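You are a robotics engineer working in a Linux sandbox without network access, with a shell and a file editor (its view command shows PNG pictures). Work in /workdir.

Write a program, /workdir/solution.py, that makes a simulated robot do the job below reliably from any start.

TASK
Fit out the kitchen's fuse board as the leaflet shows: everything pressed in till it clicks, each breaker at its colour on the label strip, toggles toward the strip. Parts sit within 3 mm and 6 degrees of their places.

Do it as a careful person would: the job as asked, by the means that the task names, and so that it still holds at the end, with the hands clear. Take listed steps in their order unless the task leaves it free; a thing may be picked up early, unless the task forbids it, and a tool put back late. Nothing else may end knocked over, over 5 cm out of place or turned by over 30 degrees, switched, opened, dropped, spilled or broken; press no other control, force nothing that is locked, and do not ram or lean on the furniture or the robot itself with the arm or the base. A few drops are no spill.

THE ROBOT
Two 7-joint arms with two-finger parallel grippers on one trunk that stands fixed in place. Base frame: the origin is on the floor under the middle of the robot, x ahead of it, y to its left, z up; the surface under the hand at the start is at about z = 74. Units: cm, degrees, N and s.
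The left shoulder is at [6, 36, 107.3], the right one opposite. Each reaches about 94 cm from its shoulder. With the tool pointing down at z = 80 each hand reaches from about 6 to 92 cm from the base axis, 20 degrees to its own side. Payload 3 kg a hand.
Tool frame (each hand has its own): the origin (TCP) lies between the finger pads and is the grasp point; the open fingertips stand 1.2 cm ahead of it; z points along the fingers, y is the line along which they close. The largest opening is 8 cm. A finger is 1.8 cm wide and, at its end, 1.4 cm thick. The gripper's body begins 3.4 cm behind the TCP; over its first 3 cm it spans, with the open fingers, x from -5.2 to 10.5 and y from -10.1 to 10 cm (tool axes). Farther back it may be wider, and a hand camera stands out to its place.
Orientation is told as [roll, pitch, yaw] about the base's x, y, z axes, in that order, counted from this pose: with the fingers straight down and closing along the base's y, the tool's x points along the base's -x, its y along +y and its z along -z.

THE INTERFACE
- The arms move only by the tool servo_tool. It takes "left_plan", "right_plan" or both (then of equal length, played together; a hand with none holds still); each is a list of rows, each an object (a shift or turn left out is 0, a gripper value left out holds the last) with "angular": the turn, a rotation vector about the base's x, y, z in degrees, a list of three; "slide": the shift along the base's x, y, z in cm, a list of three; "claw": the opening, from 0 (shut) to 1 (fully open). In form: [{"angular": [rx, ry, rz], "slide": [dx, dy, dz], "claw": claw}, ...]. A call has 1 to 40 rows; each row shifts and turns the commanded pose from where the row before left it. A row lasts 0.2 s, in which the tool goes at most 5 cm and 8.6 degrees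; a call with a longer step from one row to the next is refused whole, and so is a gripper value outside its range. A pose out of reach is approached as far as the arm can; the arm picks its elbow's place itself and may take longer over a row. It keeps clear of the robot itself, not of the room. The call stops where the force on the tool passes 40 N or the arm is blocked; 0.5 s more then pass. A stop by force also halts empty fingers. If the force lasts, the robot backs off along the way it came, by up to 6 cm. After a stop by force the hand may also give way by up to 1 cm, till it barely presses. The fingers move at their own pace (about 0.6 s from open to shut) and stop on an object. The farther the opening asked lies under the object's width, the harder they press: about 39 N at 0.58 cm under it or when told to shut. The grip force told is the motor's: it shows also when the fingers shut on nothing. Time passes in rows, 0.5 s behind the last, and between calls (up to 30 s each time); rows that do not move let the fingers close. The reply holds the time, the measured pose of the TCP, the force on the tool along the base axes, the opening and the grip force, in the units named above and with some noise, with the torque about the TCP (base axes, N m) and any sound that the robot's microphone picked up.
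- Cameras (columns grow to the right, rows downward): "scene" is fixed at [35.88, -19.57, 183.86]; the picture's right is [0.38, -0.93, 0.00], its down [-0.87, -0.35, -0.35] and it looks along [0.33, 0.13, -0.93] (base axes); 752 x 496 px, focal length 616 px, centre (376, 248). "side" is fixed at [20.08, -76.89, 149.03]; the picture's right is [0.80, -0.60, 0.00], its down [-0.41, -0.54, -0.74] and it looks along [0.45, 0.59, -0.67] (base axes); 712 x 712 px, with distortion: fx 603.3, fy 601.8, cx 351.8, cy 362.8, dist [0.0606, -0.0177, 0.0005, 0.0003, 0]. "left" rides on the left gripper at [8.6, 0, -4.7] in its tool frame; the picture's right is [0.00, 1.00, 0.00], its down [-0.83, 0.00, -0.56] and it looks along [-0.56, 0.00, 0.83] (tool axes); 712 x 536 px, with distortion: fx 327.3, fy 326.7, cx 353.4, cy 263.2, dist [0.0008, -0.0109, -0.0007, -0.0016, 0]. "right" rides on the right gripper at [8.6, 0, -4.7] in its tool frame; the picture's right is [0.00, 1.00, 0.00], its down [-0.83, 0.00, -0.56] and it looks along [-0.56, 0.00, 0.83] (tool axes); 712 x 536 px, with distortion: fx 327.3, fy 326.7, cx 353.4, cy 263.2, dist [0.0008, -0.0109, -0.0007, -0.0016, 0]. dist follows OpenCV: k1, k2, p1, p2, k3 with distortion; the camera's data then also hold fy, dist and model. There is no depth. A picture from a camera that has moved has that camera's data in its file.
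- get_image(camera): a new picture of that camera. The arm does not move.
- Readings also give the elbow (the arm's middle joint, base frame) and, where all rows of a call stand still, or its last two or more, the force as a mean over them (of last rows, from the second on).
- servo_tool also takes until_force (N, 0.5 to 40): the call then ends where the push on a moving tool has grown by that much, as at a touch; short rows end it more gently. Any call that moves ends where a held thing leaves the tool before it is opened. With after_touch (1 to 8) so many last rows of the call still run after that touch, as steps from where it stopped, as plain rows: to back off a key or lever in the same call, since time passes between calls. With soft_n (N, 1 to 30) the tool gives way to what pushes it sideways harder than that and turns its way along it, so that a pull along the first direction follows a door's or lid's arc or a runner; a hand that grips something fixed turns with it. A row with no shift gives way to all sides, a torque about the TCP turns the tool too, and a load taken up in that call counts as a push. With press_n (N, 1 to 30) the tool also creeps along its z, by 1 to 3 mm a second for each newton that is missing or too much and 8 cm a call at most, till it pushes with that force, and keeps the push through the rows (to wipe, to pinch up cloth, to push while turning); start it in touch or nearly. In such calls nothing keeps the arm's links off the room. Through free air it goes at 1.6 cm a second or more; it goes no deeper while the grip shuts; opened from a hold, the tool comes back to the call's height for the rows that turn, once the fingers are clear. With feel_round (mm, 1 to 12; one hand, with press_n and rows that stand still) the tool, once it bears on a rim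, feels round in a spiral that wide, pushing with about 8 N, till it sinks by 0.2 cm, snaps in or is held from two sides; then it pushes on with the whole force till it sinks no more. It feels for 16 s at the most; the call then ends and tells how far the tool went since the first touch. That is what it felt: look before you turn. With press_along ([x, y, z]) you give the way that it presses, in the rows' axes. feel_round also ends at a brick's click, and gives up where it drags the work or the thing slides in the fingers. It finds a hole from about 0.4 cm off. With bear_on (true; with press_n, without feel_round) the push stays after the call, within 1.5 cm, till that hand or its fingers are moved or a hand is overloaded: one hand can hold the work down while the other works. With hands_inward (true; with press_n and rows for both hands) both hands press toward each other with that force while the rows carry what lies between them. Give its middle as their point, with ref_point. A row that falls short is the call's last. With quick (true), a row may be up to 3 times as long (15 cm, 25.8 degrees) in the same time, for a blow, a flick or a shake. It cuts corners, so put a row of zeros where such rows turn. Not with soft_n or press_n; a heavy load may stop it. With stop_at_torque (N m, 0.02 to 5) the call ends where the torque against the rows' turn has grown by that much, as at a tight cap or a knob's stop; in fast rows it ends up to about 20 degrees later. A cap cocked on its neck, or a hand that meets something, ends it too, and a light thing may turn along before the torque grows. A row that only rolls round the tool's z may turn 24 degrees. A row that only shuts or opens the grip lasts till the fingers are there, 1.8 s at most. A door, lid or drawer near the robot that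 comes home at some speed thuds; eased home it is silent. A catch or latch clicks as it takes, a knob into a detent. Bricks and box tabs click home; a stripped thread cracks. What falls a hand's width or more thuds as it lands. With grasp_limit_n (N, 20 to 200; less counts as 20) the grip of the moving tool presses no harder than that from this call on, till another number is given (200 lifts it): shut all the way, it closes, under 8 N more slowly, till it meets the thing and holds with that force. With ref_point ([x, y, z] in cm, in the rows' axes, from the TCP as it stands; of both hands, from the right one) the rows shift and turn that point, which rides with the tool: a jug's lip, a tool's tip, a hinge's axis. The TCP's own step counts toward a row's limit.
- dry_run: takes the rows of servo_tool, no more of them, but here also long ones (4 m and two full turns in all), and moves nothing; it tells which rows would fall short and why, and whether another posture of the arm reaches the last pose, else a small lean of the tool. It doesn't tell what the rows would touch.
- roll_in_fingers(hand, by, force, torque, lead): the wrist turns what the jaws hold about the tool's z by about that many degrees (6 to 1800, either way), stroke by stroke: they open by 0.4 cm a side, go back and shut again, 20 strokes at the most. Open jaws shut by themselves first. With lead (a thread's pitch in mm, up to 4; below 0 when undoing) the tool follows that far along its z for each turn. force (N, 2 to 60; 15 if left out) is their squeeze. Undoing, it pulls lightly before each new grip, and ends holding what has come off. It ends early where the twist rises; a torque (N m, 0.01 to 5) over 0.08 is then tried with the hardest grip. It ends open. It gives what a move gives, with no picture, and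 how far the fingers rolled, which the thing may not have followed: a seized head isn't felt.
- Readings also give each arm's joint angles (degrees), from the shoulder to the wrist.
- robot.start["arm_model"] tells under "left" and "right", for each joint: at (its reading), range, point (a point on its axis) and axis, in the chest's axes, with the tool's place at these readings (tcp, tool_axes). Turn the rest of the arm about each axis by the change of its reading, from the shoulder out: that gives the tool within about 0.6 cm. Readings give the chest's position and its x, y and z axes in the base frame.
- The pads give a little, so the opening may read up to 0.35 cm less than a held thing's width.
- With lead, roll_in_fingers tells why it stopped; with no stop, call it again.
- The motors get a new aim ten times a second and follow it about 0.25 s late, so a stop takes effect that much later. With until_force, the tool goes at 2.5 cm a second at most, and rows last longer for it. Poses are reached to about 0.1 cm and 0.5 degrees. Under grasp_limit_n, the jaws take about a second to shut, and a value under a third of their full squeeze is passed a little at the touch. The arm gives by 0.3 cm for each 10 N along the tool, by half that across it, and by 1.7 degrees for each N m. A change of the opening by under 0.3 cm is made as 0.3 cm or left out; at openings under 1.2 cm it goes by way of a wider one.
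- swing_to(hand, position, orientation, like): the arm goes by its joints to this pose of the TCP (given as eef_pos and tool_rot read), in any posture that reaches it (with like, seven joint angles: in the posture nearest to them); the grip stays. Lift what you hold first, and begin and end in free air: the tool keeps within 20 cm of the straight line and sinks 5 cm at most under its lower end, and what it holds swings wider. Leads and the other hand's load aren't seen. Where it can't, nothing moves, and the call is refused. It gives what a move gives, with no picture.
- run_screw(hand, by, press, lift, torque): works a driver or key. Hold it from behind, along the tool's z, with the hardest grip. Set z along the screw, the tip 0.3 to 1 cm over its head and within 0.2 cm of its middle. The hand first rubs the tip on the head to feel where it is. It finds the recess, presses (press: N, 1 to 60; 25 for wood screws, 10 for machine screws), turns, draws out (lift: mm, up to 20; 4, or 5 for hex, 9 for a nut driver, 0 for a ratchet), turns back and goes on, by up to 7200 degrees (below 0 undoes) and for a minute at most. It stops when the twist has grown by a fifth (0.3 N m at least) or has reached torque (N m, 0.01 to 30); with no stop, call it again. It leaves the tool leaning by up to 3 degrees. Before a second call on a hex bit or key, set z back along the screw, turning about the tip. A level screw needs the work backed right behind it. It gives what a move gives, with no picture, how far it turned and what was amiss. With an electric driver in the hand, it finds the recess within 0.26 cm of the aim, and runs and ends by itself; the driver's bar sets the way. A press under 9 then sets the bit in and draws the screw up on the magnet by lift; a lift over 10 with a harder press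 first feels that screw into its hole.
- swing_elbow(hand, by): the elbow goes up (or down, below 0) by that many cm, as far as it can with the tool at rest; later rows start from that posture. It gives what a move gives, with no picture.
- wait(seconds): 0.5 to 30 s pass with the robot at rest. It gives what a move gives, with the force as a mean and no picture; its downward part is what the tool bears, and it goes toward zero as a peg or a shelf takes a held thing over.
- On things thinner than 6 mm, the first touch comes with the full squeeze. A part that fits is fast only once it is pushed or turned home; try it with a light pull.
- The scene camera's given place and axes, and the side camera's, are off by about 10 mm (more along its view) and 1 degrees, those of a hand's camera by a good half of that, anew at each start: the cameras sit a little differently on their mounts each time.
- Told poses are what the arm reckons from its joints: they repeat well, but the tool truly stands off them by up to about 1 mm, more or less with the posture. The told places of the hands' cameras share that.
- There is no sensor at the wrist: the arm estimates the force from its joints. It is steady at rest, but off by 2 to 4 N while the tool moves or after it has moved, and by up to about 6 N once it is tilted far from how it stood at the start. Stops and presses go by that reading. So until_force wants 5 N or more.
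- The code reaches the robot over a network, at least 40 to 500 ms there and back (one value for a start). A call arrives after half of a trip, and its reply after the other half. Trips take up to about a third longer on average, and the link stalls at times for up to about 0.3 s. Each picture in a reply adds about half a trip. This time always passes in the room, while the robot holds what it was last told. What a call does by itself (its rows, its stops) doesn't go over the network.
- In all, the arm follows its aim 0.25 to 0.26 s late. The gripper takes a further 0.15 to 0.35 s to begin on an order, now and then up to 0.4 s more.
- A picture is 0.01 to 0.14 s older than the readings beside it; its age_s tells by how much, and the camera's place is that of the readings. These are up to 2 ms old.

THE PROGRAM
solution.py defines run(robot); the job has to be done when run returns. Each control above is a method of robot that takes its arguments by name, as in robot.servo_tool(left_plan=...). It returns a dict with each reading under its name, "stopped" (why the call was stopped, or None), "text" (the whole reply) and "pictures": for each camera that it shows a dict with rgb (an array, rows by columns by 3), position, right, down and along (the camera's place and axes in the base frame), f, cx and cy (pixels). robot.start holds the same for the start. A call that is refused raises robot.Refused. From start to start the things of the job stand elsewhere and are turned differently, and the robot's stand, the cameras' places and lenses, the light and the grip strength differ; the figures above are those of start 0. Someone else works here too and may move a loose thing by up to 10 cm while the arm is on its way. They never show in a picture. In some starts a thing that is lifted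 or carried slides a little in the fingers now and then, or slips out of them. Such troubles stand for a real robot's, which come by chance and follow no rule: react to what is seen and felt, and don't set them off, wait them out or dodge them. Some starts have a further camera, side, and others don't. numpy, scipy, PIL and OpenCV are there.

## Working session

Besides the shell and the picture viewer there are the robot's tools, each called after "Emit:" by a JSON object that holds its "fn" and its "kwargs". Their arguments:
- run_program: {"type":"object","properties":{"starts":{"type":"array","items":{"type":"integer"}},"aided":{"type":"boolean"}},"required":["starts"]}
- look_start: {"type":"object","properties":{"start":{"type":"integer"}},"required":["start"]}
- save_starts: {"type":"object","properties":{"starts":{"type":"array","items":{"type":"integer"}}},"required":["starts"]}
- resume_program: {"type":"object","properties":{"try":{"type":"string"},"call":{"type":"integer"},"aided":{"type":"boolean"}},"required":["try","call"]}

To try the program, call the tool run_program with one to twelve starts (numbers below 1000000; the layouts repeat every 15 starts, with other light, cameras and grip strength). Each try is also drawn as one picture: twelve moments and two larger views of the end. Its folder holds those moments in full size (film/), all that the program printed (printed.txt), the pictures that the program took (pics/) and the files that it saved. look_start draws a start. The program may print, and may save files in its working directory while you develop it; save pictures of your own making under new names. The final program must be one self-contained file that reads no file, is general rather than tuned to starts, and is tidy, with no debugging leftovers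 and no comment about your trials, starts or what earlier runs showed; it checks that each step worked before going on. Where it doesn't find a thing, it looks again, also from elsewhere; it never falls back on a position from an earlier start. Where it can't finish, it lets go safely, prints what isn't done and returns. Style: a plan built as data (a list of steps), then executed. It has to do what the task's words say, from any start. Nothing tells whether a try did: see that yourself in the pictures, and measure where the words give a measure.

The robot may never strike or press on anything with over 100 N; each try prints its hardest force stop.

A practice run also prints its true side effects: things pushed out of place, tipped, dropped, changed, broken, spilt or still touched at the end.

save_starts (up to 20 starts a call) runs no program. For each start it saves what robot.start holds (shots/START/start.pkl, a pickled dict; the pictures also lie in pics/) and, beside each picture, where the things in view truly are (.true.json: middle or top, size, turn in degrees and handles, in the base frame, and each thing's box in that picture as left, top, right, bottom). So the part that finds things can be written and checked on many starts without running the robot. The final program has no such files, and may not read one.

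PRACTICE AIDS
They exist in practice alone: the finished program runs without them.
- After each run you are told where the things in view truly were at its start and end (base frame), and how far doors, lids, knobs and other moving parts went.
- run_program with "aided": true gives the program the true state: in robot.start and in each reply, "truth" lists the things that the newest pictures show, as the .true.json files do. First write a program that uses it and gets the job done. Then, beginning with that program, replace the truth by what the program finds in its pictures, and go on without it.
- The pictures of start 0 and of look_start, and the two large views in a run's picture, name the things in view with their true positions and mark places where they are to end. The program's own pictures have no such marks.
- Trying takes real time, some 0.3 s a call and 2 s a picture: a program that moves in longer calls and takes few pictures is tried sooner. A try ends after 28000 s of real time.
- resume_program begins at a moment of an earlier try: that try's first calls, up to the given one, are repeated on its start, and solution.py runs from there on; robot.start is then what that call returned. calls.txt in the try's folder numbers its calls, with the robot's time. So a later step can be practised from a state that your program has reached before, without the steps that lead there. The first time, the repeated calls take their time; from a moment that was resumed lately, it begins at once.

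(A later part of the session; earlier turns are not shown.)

```bash
cd /workdir && cat src/30_view.py src/50_arm.py
```

```text
# ------------------------------------------------------------------ pictures

class View:
    """One picture with its camera; `own` are the solids of the hand that took it."""

    def __init__(self, camera, picture, own=NOTHING):
        self.camera, self.own = camera, own
        self.rgb = picture["rgb"]
        self.smooth = cv2.GaussianBlur(self.rgb.astype(np.float32) / 255, (0, 0), 0.8)
        self.size = np.array(self.rgb.shape[1::-1])
        self.told = frame(picture["position"])
        self.told[:3, :3] = Rotation.from_matrix(np.array([picture[k] for k in ("right", "down", "along")]).T).as_matrix()
        self.pose = self.told
        self.focal = np.array([picture["f"], picture.get("fy", picture["f"])], float)
        self.centre = np.array([picture["cx"], picture["cy"]], float)
        self.distortion = np.array(picture.get("dist", np.zeros(5)), float)

    @property
    def eye(self):
        return self.pose[:3, 3]

    def correct(self, mount_error):
        self.pose = self.told @ frame(mount_error[:3], mount_error[3:])

    def project(self, points):
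        local = (points - self.eye) @ self.pose[:3, :3]
        depth = np.maximum(local[..., 2], 1e-3)
        x, y = np.clip(local[..., 0] / depth, -1.6, 1.6), np.clip(local[..., 1] / depth, -1.6, 1.6)
        k1, k2, p1, p2, k3 = self.distortion
        r = x * x + y * y
        gain = 1 + r * (k1 + r * (k2 + r * k3)) + 2 * (p1 * y + p2 * x)
        return np.stack([x * gain + p2 * r, y * gain + p1 * r], -1) * self.focal + self.centre

    def rays(self, pixels):
        lens = np.array([[self.focal[0], 0, self.centre[0]], [0, self.focal[1], self.centre[1]], [0, 0, 1]])
        plane = cv2.undistortPoints(np.asarray(pixels, float).reshape(-1, 1, 2), lens, self.distortion)[:, 0]
        return unit(np.c_[plane, np.ones(len(plane))] @ self.pose[:3, :3].T)

    def inside(self, pixels, border=0):
        return ((pixels >= border) & (pixels <= self.size - 1 - border)).all(-1)

    def sees(self, points, blockers=NOTHING):
        seen = self.inside(self.project(points), 4)
        seen[seen] = ~(self.own + blockers).hides(self.eye, points[seen])
        return seen

    def sample(self, pixels, image=None):
        """Interpolated values at a two-dimensional array of pixels."""
        return cv2.remap(self.smooth if image is None else image, pixels.astype(np.float32), None,
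                         cv2.INTER_LINEAR, borderMode=cv2.BORDER_REPLICATE)

    def edges_near(self, shape, pose, blockers, reach):
        """Seeks each visible outline sample's edge within `reach` cm across the outline.

        Returns the samples' points, the pixels found, their normals and the edges' strengths."""
        points = apply(pose, shape.outline[:, 0])
        tangents, facing = (shape.outline[:, k] @ pose[:3, :3].T for k in (1, 2))
        keep = (facing * (self.eye - points)).sum(1) >= 0
        keep[keep] = self.sees(points[keep], blockers + shape.core.at(pose))
        keep &= np.linalg.norm(np.cross(tangents, unit(points - self.eye)), axis=1) > 0.35
        if not keep.any():
            return np.zeros((0, 3)), np.zeros((0, 2)), np.zeros((0, 2)), np.zeros(0)
        points = points[keep]
        pixels = self.project(points)
        along = unit(self.project(points + 0.01 * tangents[keep]) - pixels)
        across = along[:, ::-1] * (-1, 1)
        radius = np.clip(reach * self.focal[0] / np.linalg.norm(points - self.eye, axis=1), 2, 30)[:, None]
        steps = np.arange(-np.ceil(radius.max()) - 1.5, np.ceil(radius.max()) + 1.6, 0.5)
        track = pixels[:, None] + steps[:, None] * across[:, None]
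        profile = sum(self.sample(track + k * along[:, None]) for k in (-1.5, 0, 1.5)) / 3
        slope = np.linalg.norm(profile[:, 4:] - profile[:, :-4], axis=2) / 2
        before, peak, after, steps = slope[:, :-2], slope[:, 1:-1], slope[:, 2:], steps[3:-3]
        merit = peak * (peak >= before) * (peak > after) * np.exp(-(steps / radius) ** 2) * (abs(steps) <= radius)
        best = np.arange(len(points)), merit.argmax(1)
        bend = np.minimum(before[best] - 2 * peak[best] + after[best], -1e-9)
        shift = steps[best[1]] + np.clip(0.25 * (before[best] - after[best]) / bend, -0.5, 0.5)
        return points, pixels + shift[:, None] * across, across, peak[best] * (merit[best] > 0)


def solve(errors, values, spread, weights=1.0, tolerance=np.inf):
    """Robust Gauss-Newton steps for values that are expected within `spread` of zero."""
    for _ in range(3):
        error = errors(values)
        slopes = np.stack([(errors(values + 1e-3 * step) - error) * 1e3 for step in np.diag(spread)], 1)
        weighted = slopes.T * (weights / (1 + (error / tolerance) ** 2))
        values = values - spread * np.linalg.solve(weighted @ slopes + np.eye(len(values)),
                                                   weighted @ error + values / spread)
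    return values


def fit_outline(shape, views, arrange, spread, reaches, blockers=NOTHING, values=None):
    """Adjusts values till the shape's outline lies on the pictures' edges.

    arrange(values) returns the shape's pose. Also returns the share of the outline that found its edge."""
    spread = np.array(spread, float)
    values = np.zeros(len(spread)) if values is None else values
    for reach in reaches:
        pose = arrange(values)
        found = [view.edges_near(shape, pose, blockers, reach) for view in views]
        strength = np.concatenate([edges[3] for edges in found])
        if len(strength) < 8:
            return values, 0.0
        local = [apply(np.linalg.inv(pose), edges[0]) for edges in found]
        scale = np.concatenate([view.focal[0] / np.linalg.norm(edges[0] - view.eye, axis=1)
                                for view, edges in zip(views, found)])

        def errors(trial):
            moved = arrange(trial)
            return np.concatenate([((view.project(apply(moved, points)) - edges[1]) * edges[2]).sum(1)
                                   for view, points, edges in zip(views, local, found)])

        tolerance = np.maximum(0.5, reach * scale / 4)
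        weights = np.clip(strength / 0.04, 0, 1) ** 2 / (2 * tolerance) ** 2
        values = solve(errors, values, spread, weights, tolerance)
    return values, float(np.mean((abs(errors(values)) < np.maximum(1.0, 0.06 * scale)) & (strength > 0.01)))


def ground_grid(x_range, y_range, z, cell):
    x, y = np.meshgrid(np.arange(*x_range, cell), np.arange(*y_range, cell), indexing="ij")
    return np.stack([x, y, np.full(x.shape, z)], -1)


def match_board(view):
    """Where the pale tray with its rail and holes best matches a picture from afar, or None."""
    x, y, _ = ground_grid((-13.5, 13.6), (-19.5, 19.6), 0, 0.5).transpose(2, 0, 1)
    look = 1.0 * ((abs(x) < 11) & (abs(y) < 17)) - 0.3 * ((abs(x - RAIL_X) < 1.75) & (abs(y) < 15))
    look -= 1.5 * (np.hypot(x - HOLE_X, (y + 5) % 10 - 5) < 1.1) * (abs(y) < 12)
    look = ndimage.gaussian_filter(look, 1.0).astype(np.float32)
    pale = np.log(view.smooth + 0.02) @ np.float32([-0.5, 0, 1.5])
    best, pose = 0.6, None
    for yaw in range(-45, 46, 3):
        grid = apply(flat(70, 0, yaw), ground_grid((-60, 60), (-70, 70), 2.5, 0.5))
        score = cv2.matchTemplate(view.sample(view.project(grid), pale), look, cv2.TM_CCOEFF_NORMED)
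        i, j = np.unravel_index(score.argmax(), score.shape)
        if score[i, j] > best:
            best, pose = score[i, j], flat(*grid[i + x.shape[0] // 2, j + x.shape[1] // 2, :2], yaw)
    return pose


def sight_board(view, guess, within):
    """The board's pose in this picture's camera frame, sought up to `within` cm from a guess, or None."""
    if view.sees(apply(guess, BOARD.outline[:, 0])).mean() < 0.6:
        return None
    steps = 1.2 * np.arange(-round(within / 1.2), round(within / 1.2) + 1)
    for shift in sorted(itertools.product(steps, steps, (0, -1.5, 1.5)), key=np.linalg.norm):
        start = frame(view.pose[:3, :3] @ shift) @ guess
        values, share = fit_outline(BOARD, [view], lambda v: nudged(start, v), [1.0] * 6,
                                    (1.0, 0.8, 0.6, 0.45, 0.3, 0.2, 0.15, 0.15))
        if share > 0.87:
            return np.linalg.inv(view.pose) @ nudged(start, values)
    return None


def calibrate(sightings):
    """The board's pose and each camera's mounting error that explain the board as each view saw it."""
    board = flat(*np.median([(*pose[:2, 3], yaw_of(pose)) for pose in
                             (view.told @ seen for view, seen in sightings.items())], axis=0))
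    cameras = sorted({view.camera for view in sightings})
    marks = np.array([(x, y, FLOOR) for x in (-8, 8) for y in (-10, 10)])

    def errors(values):
        points, mounts = apply(nudged(board, (*values[:2], 0, 0, 0, values[2])), marks), values[3:].reshape(-1, 2, 3)
        return np.ravel([apply(np.linalg.inv(view.told @ frame(*mounts[cameras.index(view.camera)])), points)
                         - apply(seen, marks) for view, seen in sightings.items()]) / 0.1

    spread = np.array([3, 3, 3] + [0.5, 0.5, 1.0, 0.6, 0.6, 0.6] * len(cameras))
    values = solve(errors, np.zeros(len(spread)), spread)
    values = solve(errors, values, spread, tolerance=1.5)
    return nudged(board, (*values[:2], 0, 0, 0, values[2])), dict(zip(cameras, values[3:].reshape(-1, 6)))

# -------------------------------------------------------------------- arms

DOWN = np.diag([-1.0, 1.0, -1.0, 1.0])
FULL_OPENING = 8.0
FULL_STRETCH = 71.8  # from the shoulder to the middle of the wrist
RESTING_JOINTS = [-38, -17, 0, 143, 0, 54, -38]
FOREARM = Solids.of([(-3.5, 19, -11.5, 11.5, -5, 5)])


class Trouble(Exception):
    """A step did not go as it should."""


def tool_at(position, heading=0.0, lean=(0, 0, 0)):
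    """The tool pointing down, turned to a heading and then leant by a level rotation vector."""
    return frame(position, lean) @ frame(turn=np.multiply.outer(heading, UP)) @ DOWN


def tilt_of(tools):
    return np.degrees(np.arccos(np.clip(-tools[..., 2, 2], -1, 1)))


class Arm:
    """What one arm can reach, and its moves."""

    def __init__(self, robot, side):
        self.robot, self.side, self.state = robot, side, robot.start
        self.shoulder = np.add(robot.start["chest position"], robot.start["arm_model"][side]["point"][0])
        self.outward = np.sign(self.shoulder[1])
        self.rest = tool_at(self.shoulder + (34, 27 * self.outward, -4))
        self.clicked = False

    def reading(self, name):
        return self.state[f"{self.side}_{name}"]

    @property
    def pose(self):
        turn = Rotation.from_euler("xyz", self.reading("tool_rot"), degrees=True).as_rotvec(degrees=True)
        return frame(self.reading("eef_pos"), turn) @ DOWN

    def wrist(self, tools):
        """The wrist's middle as seen from the shoulder, and the axis that it bends about."""
        along = tools[..., :3, 2]
        flange = tools[..., :3, 3] - 20.7 * along - self.shoulder
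        hinge = unit(np.cross(along, flange))
        return flange - 8.8 * np.cross(hinge, along), hinge

    def stretch(self, tools):
        return np.linalg.norm(self.wrist(tools)[0], axis=-1)

    def forearm(self, tools):
        wrist, hinge = self.wrist(tools)
        poses = frame(self.shoulder + wrist)
        poses[..., :3, :3] = np.stack([-unit(wrist), hinge, np.cross(hinge, unit(wrist))], -1)
        return FOREARM.at(poses)

    def bearing(self, tools):
        """The tools' lean, their heading on the turn that the last joint allows, and that joint's twist."""
        along, place = tools[..., :3, 2], tools[..., :3, 3] - self.shoulder
        lean = unit(np.cross(along, UP)) * tilt_of(tools)[..., None]
        level = frame(turn=-lean) @ tools @ DOWN
        heading = np.degrees(np.arctan2(level[..., 1, 0], level[..., 0, 0]))
        azimuth = np.degrees(np.arctan2(place[..., 1], place[..., 0]))
        twist = (self.outward * (azimuth - heading) + 135) % 360 - 180
        return lean, azimuth - self.outward * (twist + 45), twist

    def strain(self, tools):
        """How awkward each tool pose is for this arm; inf if out of its reach."""
        tilt, stretch, twist = tilt_of(tools), self.stretch(tools), self.bearing(tools)[2]
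        strain = (tilt / 30) ** 2 + np.exp(1.4 * np.minimum(stretch - 70.3, 2)) + (twist / 150) ** 8
        return np.where((tilt < 62) & (stretch < FULL_STRETCH) & (abs(twist) < 158), strain, np.inf)

    def drawn_in(self, tools, stretch):
        """The tool poses, shifted toward the shoulder where they would stretch the arm farther than this."""
        for _ in range(6):
            excess = np.maximum(self.stretch(tools) - stretch, 0)[..., None]
            tools = frame(excess * unit((self.shoulder - tools[..., :3, 3]) * (1, 1, 0))) @ tools
        return tools

    def path(self, *waypoints):
        """Poses about a row apart through the waypoints, turning the way that the wrist can."""
        poses = [waypoints[0][None]]
        for ends in map(np.array, zip(waypoints, waypoints[1:])):
            lean, heading, _ = self.bearing(ends)
            start, end = np.c_[ends[:, :3, 3], heading, lean]
            count = max(np.linalg.norm((end - start)[:3]) / 3.5, np.linalg.norm((end - start)[3:]) / 7)
            steps = np.linspace(start, end, int(count) + 2)[1:]
            poses.append(self.drawn_in(tool_at(steps[:, :3], steps[:, 3], steps[:, 4:]), max(70.5, *self.stretch(ends))))
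        return np.concatenate(poses)

    def can_follow(self, *waypoints):
        """Asks the robot whether the tool can go on from where it is through the waypoints."""
        poses = self.path(self.pose, *waypoints)
        poses = poses[np.linspace(0, len(poses) - 1, min(len(poses), 40)).round().astype(int)]
        rows = [{"slide": (b[:3, 3] - a[:3, 3]).tolist(), "angular": turn_between(a, b).tolist()}
                for a, b in zip(poses, poses[1:])]
        try:
            return "fall short" not in self.robot.dry_run(**{f"{self.side}_plan": rows})["text"]
        except self.robot.Refused:
            return False

    def play(self, rows, **options):
        """Runs the rows; returns why they were stopped, or None."""
        for first in range(0, len(rows), 40):
            self.state = self.robot.servo_tool(**{f"{self.side}_plan": rows[first:first + 40]}, **options)
            self.clicked |= "snap" in self.state["text"]
            if self.state["stopped"]:
                break
        if "left the tool" in (self.state["stopped"] or ""):
            raise Trouble("the part left the fingers")
        return self.state["stopped"]

    def follow(self, poses, stride=4.5, **options):
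        rows = []
        for a, b in zip(poses, poses[1:]):
            slide, turn = b[:3, 3] - a[:3, 3], turn_between(a, b)
            count = int(max(np.linalg.norm(slide) / stride, np.linalg.norm(turn) / 8)) + 1
            rows += [{"slide": (slide / count).tolist(), "angular": (turn / count).tolist()}] * count
        return self.play(rows + [{}], **options)

    def go(self, *waypoints, within=0.4, **options):
        """Moves through the waypoints, and on till the tool is this near the last."""
        for remaining in (waypoints, waypoints[-1:], waypoints[-1:]):
            if self.follow(self.path(self.pose, *remaining), **options):
                raise Trouble("the hand met something on its way")
            miss = np.linalg.norm(self.pose[:3, 3] - waypoints[-1][:3, 3])
            miss = max(miss, np.linalg.norm(turn_between(self.pose, waypoints[-1])) / 6)
            if miss < within:
                return
        if miss > within + 0.3:
            raise Trouble("the arm did not get there")

    def raise_elbow(self):
        """Takes back the sideways drift of the elbow that long moves leave."""
        if abs(self.reading("joint angles")[2]) > 15:
            with suppress(self.robot.Refused):
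                self.state = self.robot.swing_elbow(hand=self.side, by=20)

    def retire(self):
        """Goes out of the way, and into a plain posture."""
        if np.linalg.norm(self.pose[:3, 3] - self.rest[:3, 3]) > 2:
            self.go(raised(self.pose, max(TABLE_Z + 22 - self.pose[2, 3], 0)), self.rest, within=2)
        if abs(self.reading("joint angles")[2]) > 35:
            with suppress(self.robot.Refused):
                self.state = self.robot.swing_to(hand=self.side, position=self.rest[:3, 3].tolist(),
                                                 orientation=[0, 0, 0], like=RESTING_JOINTS)

    def lower(self, tool, stride=0.25):
        """Goes slowly down toward a pose till it touches something; returns whether it did."""
        return bool(self.follow(np.array([self.pose, tool]), stride, until_force=6))

    def lift(self):
        """Rises clear in one row, which also takes back the give of a press."""
        self.play([{"slide": [0, 0, 4.5]}, {}])

    def feel(self):
        """Feels round, bearing lightly on a rim, till the held part sinks."""
        self.play([{}] * 3, press_n=8, press_along=[0, 0, -1], feel_round=3)

    def press(self):
        """Presses straight down, yielding sideways; returns whether something clicked."""
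        self.play([{}] * 10, press_n=30, press_along=[0, 0, -1], soft_n=3)
        return self.clicked

    def open(self, opening):
        """Sets the fingers this far apart; 0 grips."""
        self.play([{"claw": min(opening / FULL_OPENING, 1.0)}, {}, {}])

    @property
    def holding(self):
        return self.reading("finger_force") > 10 and self.reading("opening") > 0.4
```

```bash
cd /workdir && cat src/40_find.py
```

```text
# ------------------------------------------------------------ finding things

# Material, then mean and spread of (redness, yellowness, lightness) as logarithms relative to the tray's floor.
COLOURS = (("grey", (0.06, 0.09, -0.7), (0.04, 0.05, 0.2)), ("grey", (0, -0.01, -0.2), (0.025, 0.04, 0.25)),
           ("black", (0.06, 0.07, -1.5), (0.06, 0.08, 0.25)), ("black", (0, -0.03, -1.1), (0.03, 0.04, 0.2)),
           ("red", (0.85, 0.5, -0.35), (0.2, 0.13, 0.3)), ("orange", (0.5, 0.95, -0.3), (0.08, 0.22, 0.3)),
           ("green", (-0.5, 0.2, -0.8), (0.18, 0.14, 0.35)), ("blue", (-0.22, -0.52, -0.8), (0.1, 0.18, 0.35)),
           ("purple", (0.3, -0.38, -0.55), (0.08, 0.1, 0.35)), ("brass", (0.1, 0.8, -0.7), (0.2, 0.25, 0.4)))
RESTS = frame(turn=[(0, 0, 0), (90, 0, 0), (-90, 0, 0), (0, 90, 0), (0, -90, 0), (180, 0, 0)])
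HALF_TURN = frame(turn=(0, 0, 180))


@dataclass(eq=False)
class Part:
    kind: str
    pose: np.ndarray
    quality: float = 1.0

    @property
    def shape(self):
        return SHAPES[self.kind]

    @property
    def solids(self):
        return self.shape.solids.at(self.pose)

    @property
    def centre(self):
        return apply(self.pose, self.shape.centre)

    @property
    def has_toggle(self):
        return self.kind.endswith("module") and self.kind != "white module"

    @property
    def standing(self):
        """Upright on the table."""
        return self.pose[2, 2] > 0.995 and abs(self.pose[2, 3] - TABLE_Z) < 0.25


def solids_of(parts):
    return sum((part.solids for part in parts), NOTHING)


def hues(rgb, white):
    red, green, blue = np.moveaxis(np.log(rgb / white + 0.03), -1, 0)
    return np.stack([red - green, (red + green) / 2 - blue, np.maximum(np.maximum(red, green), blue)], -1)


def learn_palette(views, board):
    """One camera's colours of the tray's floor and of the table around it."""
    def typical(local):
        points = apply(board, local.reshape(-1, 3))
        seen = [view.project(points)[view.sees(points, BOARD.solids.at(board))] for view in views]
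        return np.median(np.concatenate([view.sample(pixels[None])[0] for view, pixels in zip(views, seen) if len(pixels)]), 0)

    return typical(ground_grid((0, 7), (-14, 14), FLOOR + 0.05, 0.5)), typical(ground_grid((-17, 15), (-45, 45), 0, 1.0))


def material_chances(rgb, palette):
    """For each material, how likely each colour is to be of it."""
    white, table = palette
    colour = hues(rgb, white).astype(np.float32)
    chances = np.zeros((len(MATERIALS),) + colour.shape[:-1], np.float32)
    for name, mean, spread in COLOURS + (("wood", hues(table, white) + (0.01, 0.02, -0.1), (0.04, 0.06, 0.28)),):
        distance = (((colour - np.float32(mean)) / np.float32(spread)) ** 2) @ np.ones(3, np.float32)
        chances[MATERIALS.index(name)] += (1 + distance / 6) ** -4.5 / np.prod(spread)
    return chances / (chances.sum(0) + 0.2)


class Evidence:
    """A picture's materials through an ideal lens, and what the things found so far explain of them."""

    def __init__(self, view, palette):
        self.view, self.eye = view, view.eye
        self.width, self.height = view.size // 2
        lens = np.diag([*view.focal / 2, 1])
        lens[:2, 2] = view.centre / 2
        self.focal = lens[0, 0]
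        self.matrix = lens @ np.linalg.inv(view.pose)[:3]
        v, u = np.indices((self.height, self.width))
        self.rays = (np.stack([u, v, np.ones_like(u)], -1) @ np.linalg.inv(self.matrix[:, :3]).T).astype(np.float32)
        self.chances = material_chances(view.sample(view.project(self.eye + self.rays)), palette)
        self.explained = self.chances[0].copy()
        self.depth = np.full(u.shape, 1e3, np.float32)
        self.depth[[0, -1]] = self.depth[:, [0, -1]] = 0
        self.explain(view.own)

    def explain(self, solids, materials=None):
        """Draws known solids in. Without materials, they account for whatever is seen there."""
        for i in range(len(solids.mid)):
            corners = solids[[i]].corners() @ self.matrix[:, :3].T + self.matrix[:, 3]
            if corners[:, 2].max() < 1:
                continue
            pixels = corners[:, :2] / np.maximum(corners[:, 2:], 0.01)
            (u0, v0), (u1, v1) = np.clip([pixels.min(0), pixels.max(0) + 2], 0, 1e4).astype(int)
            patch = np.s_[v0:v1, u0:u1]
            depth = solids[[i]].entry(self.eye, self.rays[patch].reshape(-1, 3)).reshape(self.depth[patch].shape)
            nearer = depth < self.depth[patch]
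            self.depth[patch][nearer] = depth[nearer]
            self.explained[patch][nearer] = 1 if materials is None else self.chances[materials[i]][patch][nearer]

    def locate(self, projected):
        """Flat pixel indices of points given as (u * depth, v * depth, depth), and whether they show."""
        depth = np.maximum(projected[2], 0.01)
        u = np.clip(projected[0] / depth + 0.5, 0, self.width - 1).astype(np.int32)
        v = np.clip(projected[1] / depth + 0.5, 0, self.height - 1).astype(np.int32)
        index = v * self.width + u
        return index, (depth < self.depth.take(index) + 0.3) & (depth > 1)

    def gain(self, index, materials):
        return self.chances.take(index + materials * self.depth.size) - self.explained.take(index)

    def weigh(self, points):
        """Flat pixel indices of points, and how much this picture counts there."""
        projected = np.float32(self.matrix[:, :3]) @ np.float32(points.T) + np.float32(self.matrix[:, 3:])
        index, shows = self.locate(projected)
        return index, shows * np.minimum(1, self.focal / np.maximum(projected[2], 1) / 6) ** 2


def agreement(shape, poses, evidence, every=1):
    """For each pose, how much better the pictures are explained with the shape there (-1 to 1)."""
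    points, normals = np.float32(shape.skin[::every].transpose(1, 2, 0))
    total, area = 0.0, 1e-3
    for seen in evidence:
        matrices = np.float32(seen.matrix @ poses).transpose(1, 0, 2)
        index, shows = seen.locate(matrices[..., :3] @ points + matrices[..., 3:])
        toward = np.einsum("nij,ni->nj", poses[:, :3, :3], seen.eye - poses[:, :3, 3]) - shape.centre
        weight = min(1, seen.focal / np.linalg.norm(toward[0]) / 6) ** 2
        facing = np.maximum(np.float32(weight * unit(toward)) @ normals, 0)
        total = total + (facing * shows * seen.gain(index, shape.skin_materials[::every])).sum(1)
        area = area + 0.2 * facing.sum(1) + 0.8 * (facing * shows).sum(1)
    return total / area


def votes(evidence, points, value):
    """The pictures' weighted mean of value(picture, pixel indices) at each of a grid of points."""
    total, weights = 0.0, 0.15
    for seen in evidence:
        index, weight = seen.weigh(points.reshape(-1, 3))
        total, weights = total + weight * value(seen, index), weights + weight
    return (total / weights).reshape(points.shape[:-1])


def on_table(shape, poses):
    """The poses lowered or raised till the shape rests on the table."""
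    lying = abs(poses[:, 2, :3]) * shape.solids.half[:, None]
    drop = np.where(shape.solids.round[:, None], np.hypot(lying[..., 0], lying[..., 1]) + lying[..., 2], lying.sum(2))
    rested = poses.copy()
    rested[:, 2, 3] = TABLE_Z - (shape.solids.mid @ poses[:, 2, :3].T - drop).min(0)
    return rested


def come_to_rest(shape, pose):
    """Where a part ends when it is let go on the table with a slight lean."""
    up = pose[:3, abs(pose[2, :3]).argmax()]
    lean = np.cross(up * np.sign(up[2]), UP)
    upright = nudged(pose, (0, 0, 0, *unit(lean) * np.degrees(np.arcsin(np.linalg.norm(lean)))), apply(pose, shape.centre))
    return on_table(shape, upright[None])[0]


def climb(shape, poses, evidence, spread, rng, rounds=6, keep=20):
    """Random hill climbing from the best of many poses; returns the poses reached, best first."""
    merit = agreement(shape, poses, evidence, 2)
    poses = poses[np.argsort(-merit)[:keep]]
    for size in np.geomspace(1, 0.2, rounds):
        changes = rng.normal(size=(len(poses), 24, 6)) * spread * size * (np.arange(24) > 0)[:, None]
        trials = nudged(poses[:, None], changes, (poses[:, :3, :3] @ shape.centre + poses[:, :3, 3])[:, None])
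        merit = agreement(shape, trials.reshape(-1, 4, 4), evidence).reshape(len(poses), -1)
        poses = trials[np.arange(len(poses)), merit.argmax(1)][np.argsort(-merit.max(1))][:max(4, len(poses) * 3 // 4)]
    return poses


def refine(shape, pose, views, blockers, spread, reaches=(0.5, 0.3, 0.2, 0.15)):
    """The pose fitted to the pictures' edges, and the share of the outline that was found."""
    pivot = apply(pose, shape.centre)
    values, share = fit_outline(shape, views, lambda v: nudged(pose, v, pivot), np.maximum(spread, 1e-4), reaches, blockers)
    return nudged(pose, values, pivot), share


def find_table(evidence, board):
    """A grid over the table around the board, and each point's distance from the table's edge."""
    x, y = board[:2, 3]
    grid = ground_grid((x - 35, x + 28), (y - 64, y + 64), TABLE_Z, 0.5)
    wood = votes(evidence, grid, lambda seen, index: seen.chances[0].take(index)) > 0.5
    cells = np.argwhere(ndimage.binary_opening(wood, np.ones((9, 9))))[:, ::-1]
    top = cv2.fillConvexPoly(np.zeros(wood.shape, np.uint8), cv2.convexHull(cells.astype(np.int32)), 1)
    return grid, 0.5 * ndimage.distance_transform_edt(top)


def find_leaflet(evidence, board, rng):
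    """The solids of the leaflet that leans behind the board, and of its foot."""
    changes = rng.uniform((8, -30, 0, 0, 0, -40), (35, 30, 0, 0, 0, 40), (4000, 6))
    pose = climb(LEAFLET, nudged(board, changes) @ LEAFLET_LEAN, evidence, (2, 2, 0, 0, 0, 4), rng)[0]
    pose, _ = refine(LEAFLET, pose, [seen.view for seen in evidence], NOTHING, (1, 1, 0.1, 0.5, 0.5, 2), (2, 1.5, 1, 0.6, 0.4))
    if agreement(LEAFLET, pose[None], evidence)[0] < 0.3:
        return NOTHING
    return LEAFLET.solids.at(pose) + LEAFLET_FOOT.at(flat(*pose[:2, 3], yaw_of(pose)))


def toggle_lead(part, views, blockers):
    """Above 0 if a module's toggle looks to be where its pose has it, below 0 if at the other end."""
    toggle, merits = part.shape.solids[-1], []
    marks = toggle.mid + np.outer(np.linspace(-0.6, 0.6, 5), toggle.half * (0, 1, 0))
    dark = MATERIALS[part.shape.materials[-1]] == "black"
    clear = [view for view in views
             if view.sees(apply(part.pose, np.r_[marks, marks * (-1, 1, 1)]), blockers + part.solids[:2]).all()]
    for pose in (part.pose, part.pose @ HALF_TURN):
        edges = [view.edges_near(part.shape, pose, blockers, 0.1) for view in views]
        strength = np.concatenate([found[3][apply(np.linalg.inv(pose), found[0])[:, 2] > 6.65] for found in edges])
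        shade = sum(np.log(view.sample(view.project(apply(pose, marks))[None]).mean() + 0.03) for view in clear)
        merits.append(np.minimum(strength / 0.03, 1).sum() / (len(strength) + 5) - 0.1 * dark * shade)
    return merits[0] - merits[1]


def settle(part, evidence, blockers, spread):
    """The part fitted to the edges, turned the way round that the pictures show, and rated."""
    views = [seen.view for seen in evidence]
    if not views:
        return Part(part.kind, part.pose, 0.0)
    pose, _ = refine(part.shape, part.pose, views, blockers, spread)
    reverse = toggle_lead(Part(part.kind, pose), views, blockers) < 0 if part.has_toggle else pose[0, 0] < 0
    pose, share = refine(part.shape, pose @ HALF_TURN if reverse else pose, views, blockers, spread, (0.2, 0.15))
    return Part(part.kind, pose, share * agreement(part.shape, pose[None], evidence)[0])


def best_views(evidence, point, count=5):
    worth = [seen.weigh(point + 1.5 * CORNERS)[1].mean() for seen in evidence]
    return [evidence[i] for i in np.argsort(worth)[::-1][:count] if worth[i] > 0]


def find_part(kind, evidence, table, blockers, rng, standing):
    """The best match for a part of this kind: one standing on the table, or else one lying anyhow."""
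    shape, (grid, margin) = SHAPES[kind], table
    key = shape.solids.mid[0]
    points = grid + np.reshape([key[2]] if standing else np.arange(0.8, 11, 1.0), (-1, 1, 1, 1)) * UP
    heat = votes(evidence, points, lambda seen, index: seen.gain(index, shape.materials[0]))
    heat = (ndimage.gaussian_filter(heat, (0, 1, 1)) - ndimage.gaussian_filter(heat.clip(0), (0, 8, 8))) * (margin > 0)
    found = []
    for _ in range(3):
        peak = points.reshape(-1, 3)[heat.argmax()]
        if heat.max() < 0.05:
            break
        heat[np.linalg.norm(points - peak, axis=-1) < 4] = 0
        count = 800 if standing else 6000
        poses = frame(turn=rng.uniform(-180, 180, (count, 1)) * UP)
        if not standing:
            leans = rng.normal(size=(count, 3)) * rng.choice((0, 25), (count, 1))
            poses = frame(turn=leans) @ poses @ RESTS[rng.integers(len(RESTS), size=count)]
        poses[:, :3, 3] = peak + rng.normal(size=(count, 3)) * 0.7 - poses[:, :3, :3] @ key
        spread = np.array((0.6, 0.6, 0, 0, 0, 10) if standing else (0.6, 0.6, 0.6, 10, 10, 10))
        near = best_views(evidence, peak)
        poses = climb(shape, on_table(shape, poses) if standing else poses, near, spread, rng,
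                      *((5, 8) if standing else (10, 40)))
        found.append(settle(Part(kind, poses[0]), near, blockers, spread / 2))
    return max(found, key=lambda part: part.quality, default=Part(kind, np.eye(4), 0.0))


def read_strip(evidence, board):
    """The colours on the label strip from left to right, each with the middle of its place; [] if unreadable."""
    places = PITCH * (7.5 - np.arange(16))
    points = apply(board, [[(STRIP_X, y + shift, RIM + 0.1) for shift in (-0.4, 0, 0.4)] for y in places])
    colours = list(MODULE_UNITS)
    chances = [votes(evidence, points, lambda seen, index: seen.chances[material].take(index)).mean(1)
               for material in (SHAPES[f"{colour} module"].materials[0] for colour in colours)]
    seen, labels = [colours[i] for i in np.argmax(chances, 0)], []
    while seen:
        colour, units, first = seen[0], MODULE_UNITS[seen[0]], 16 - len(seen)
        if seen[:units] != [colour] * units:
            return []
        labels.append((colour, places[first:first + units].mean()))
        seen = seen[units:]
    return labels
```

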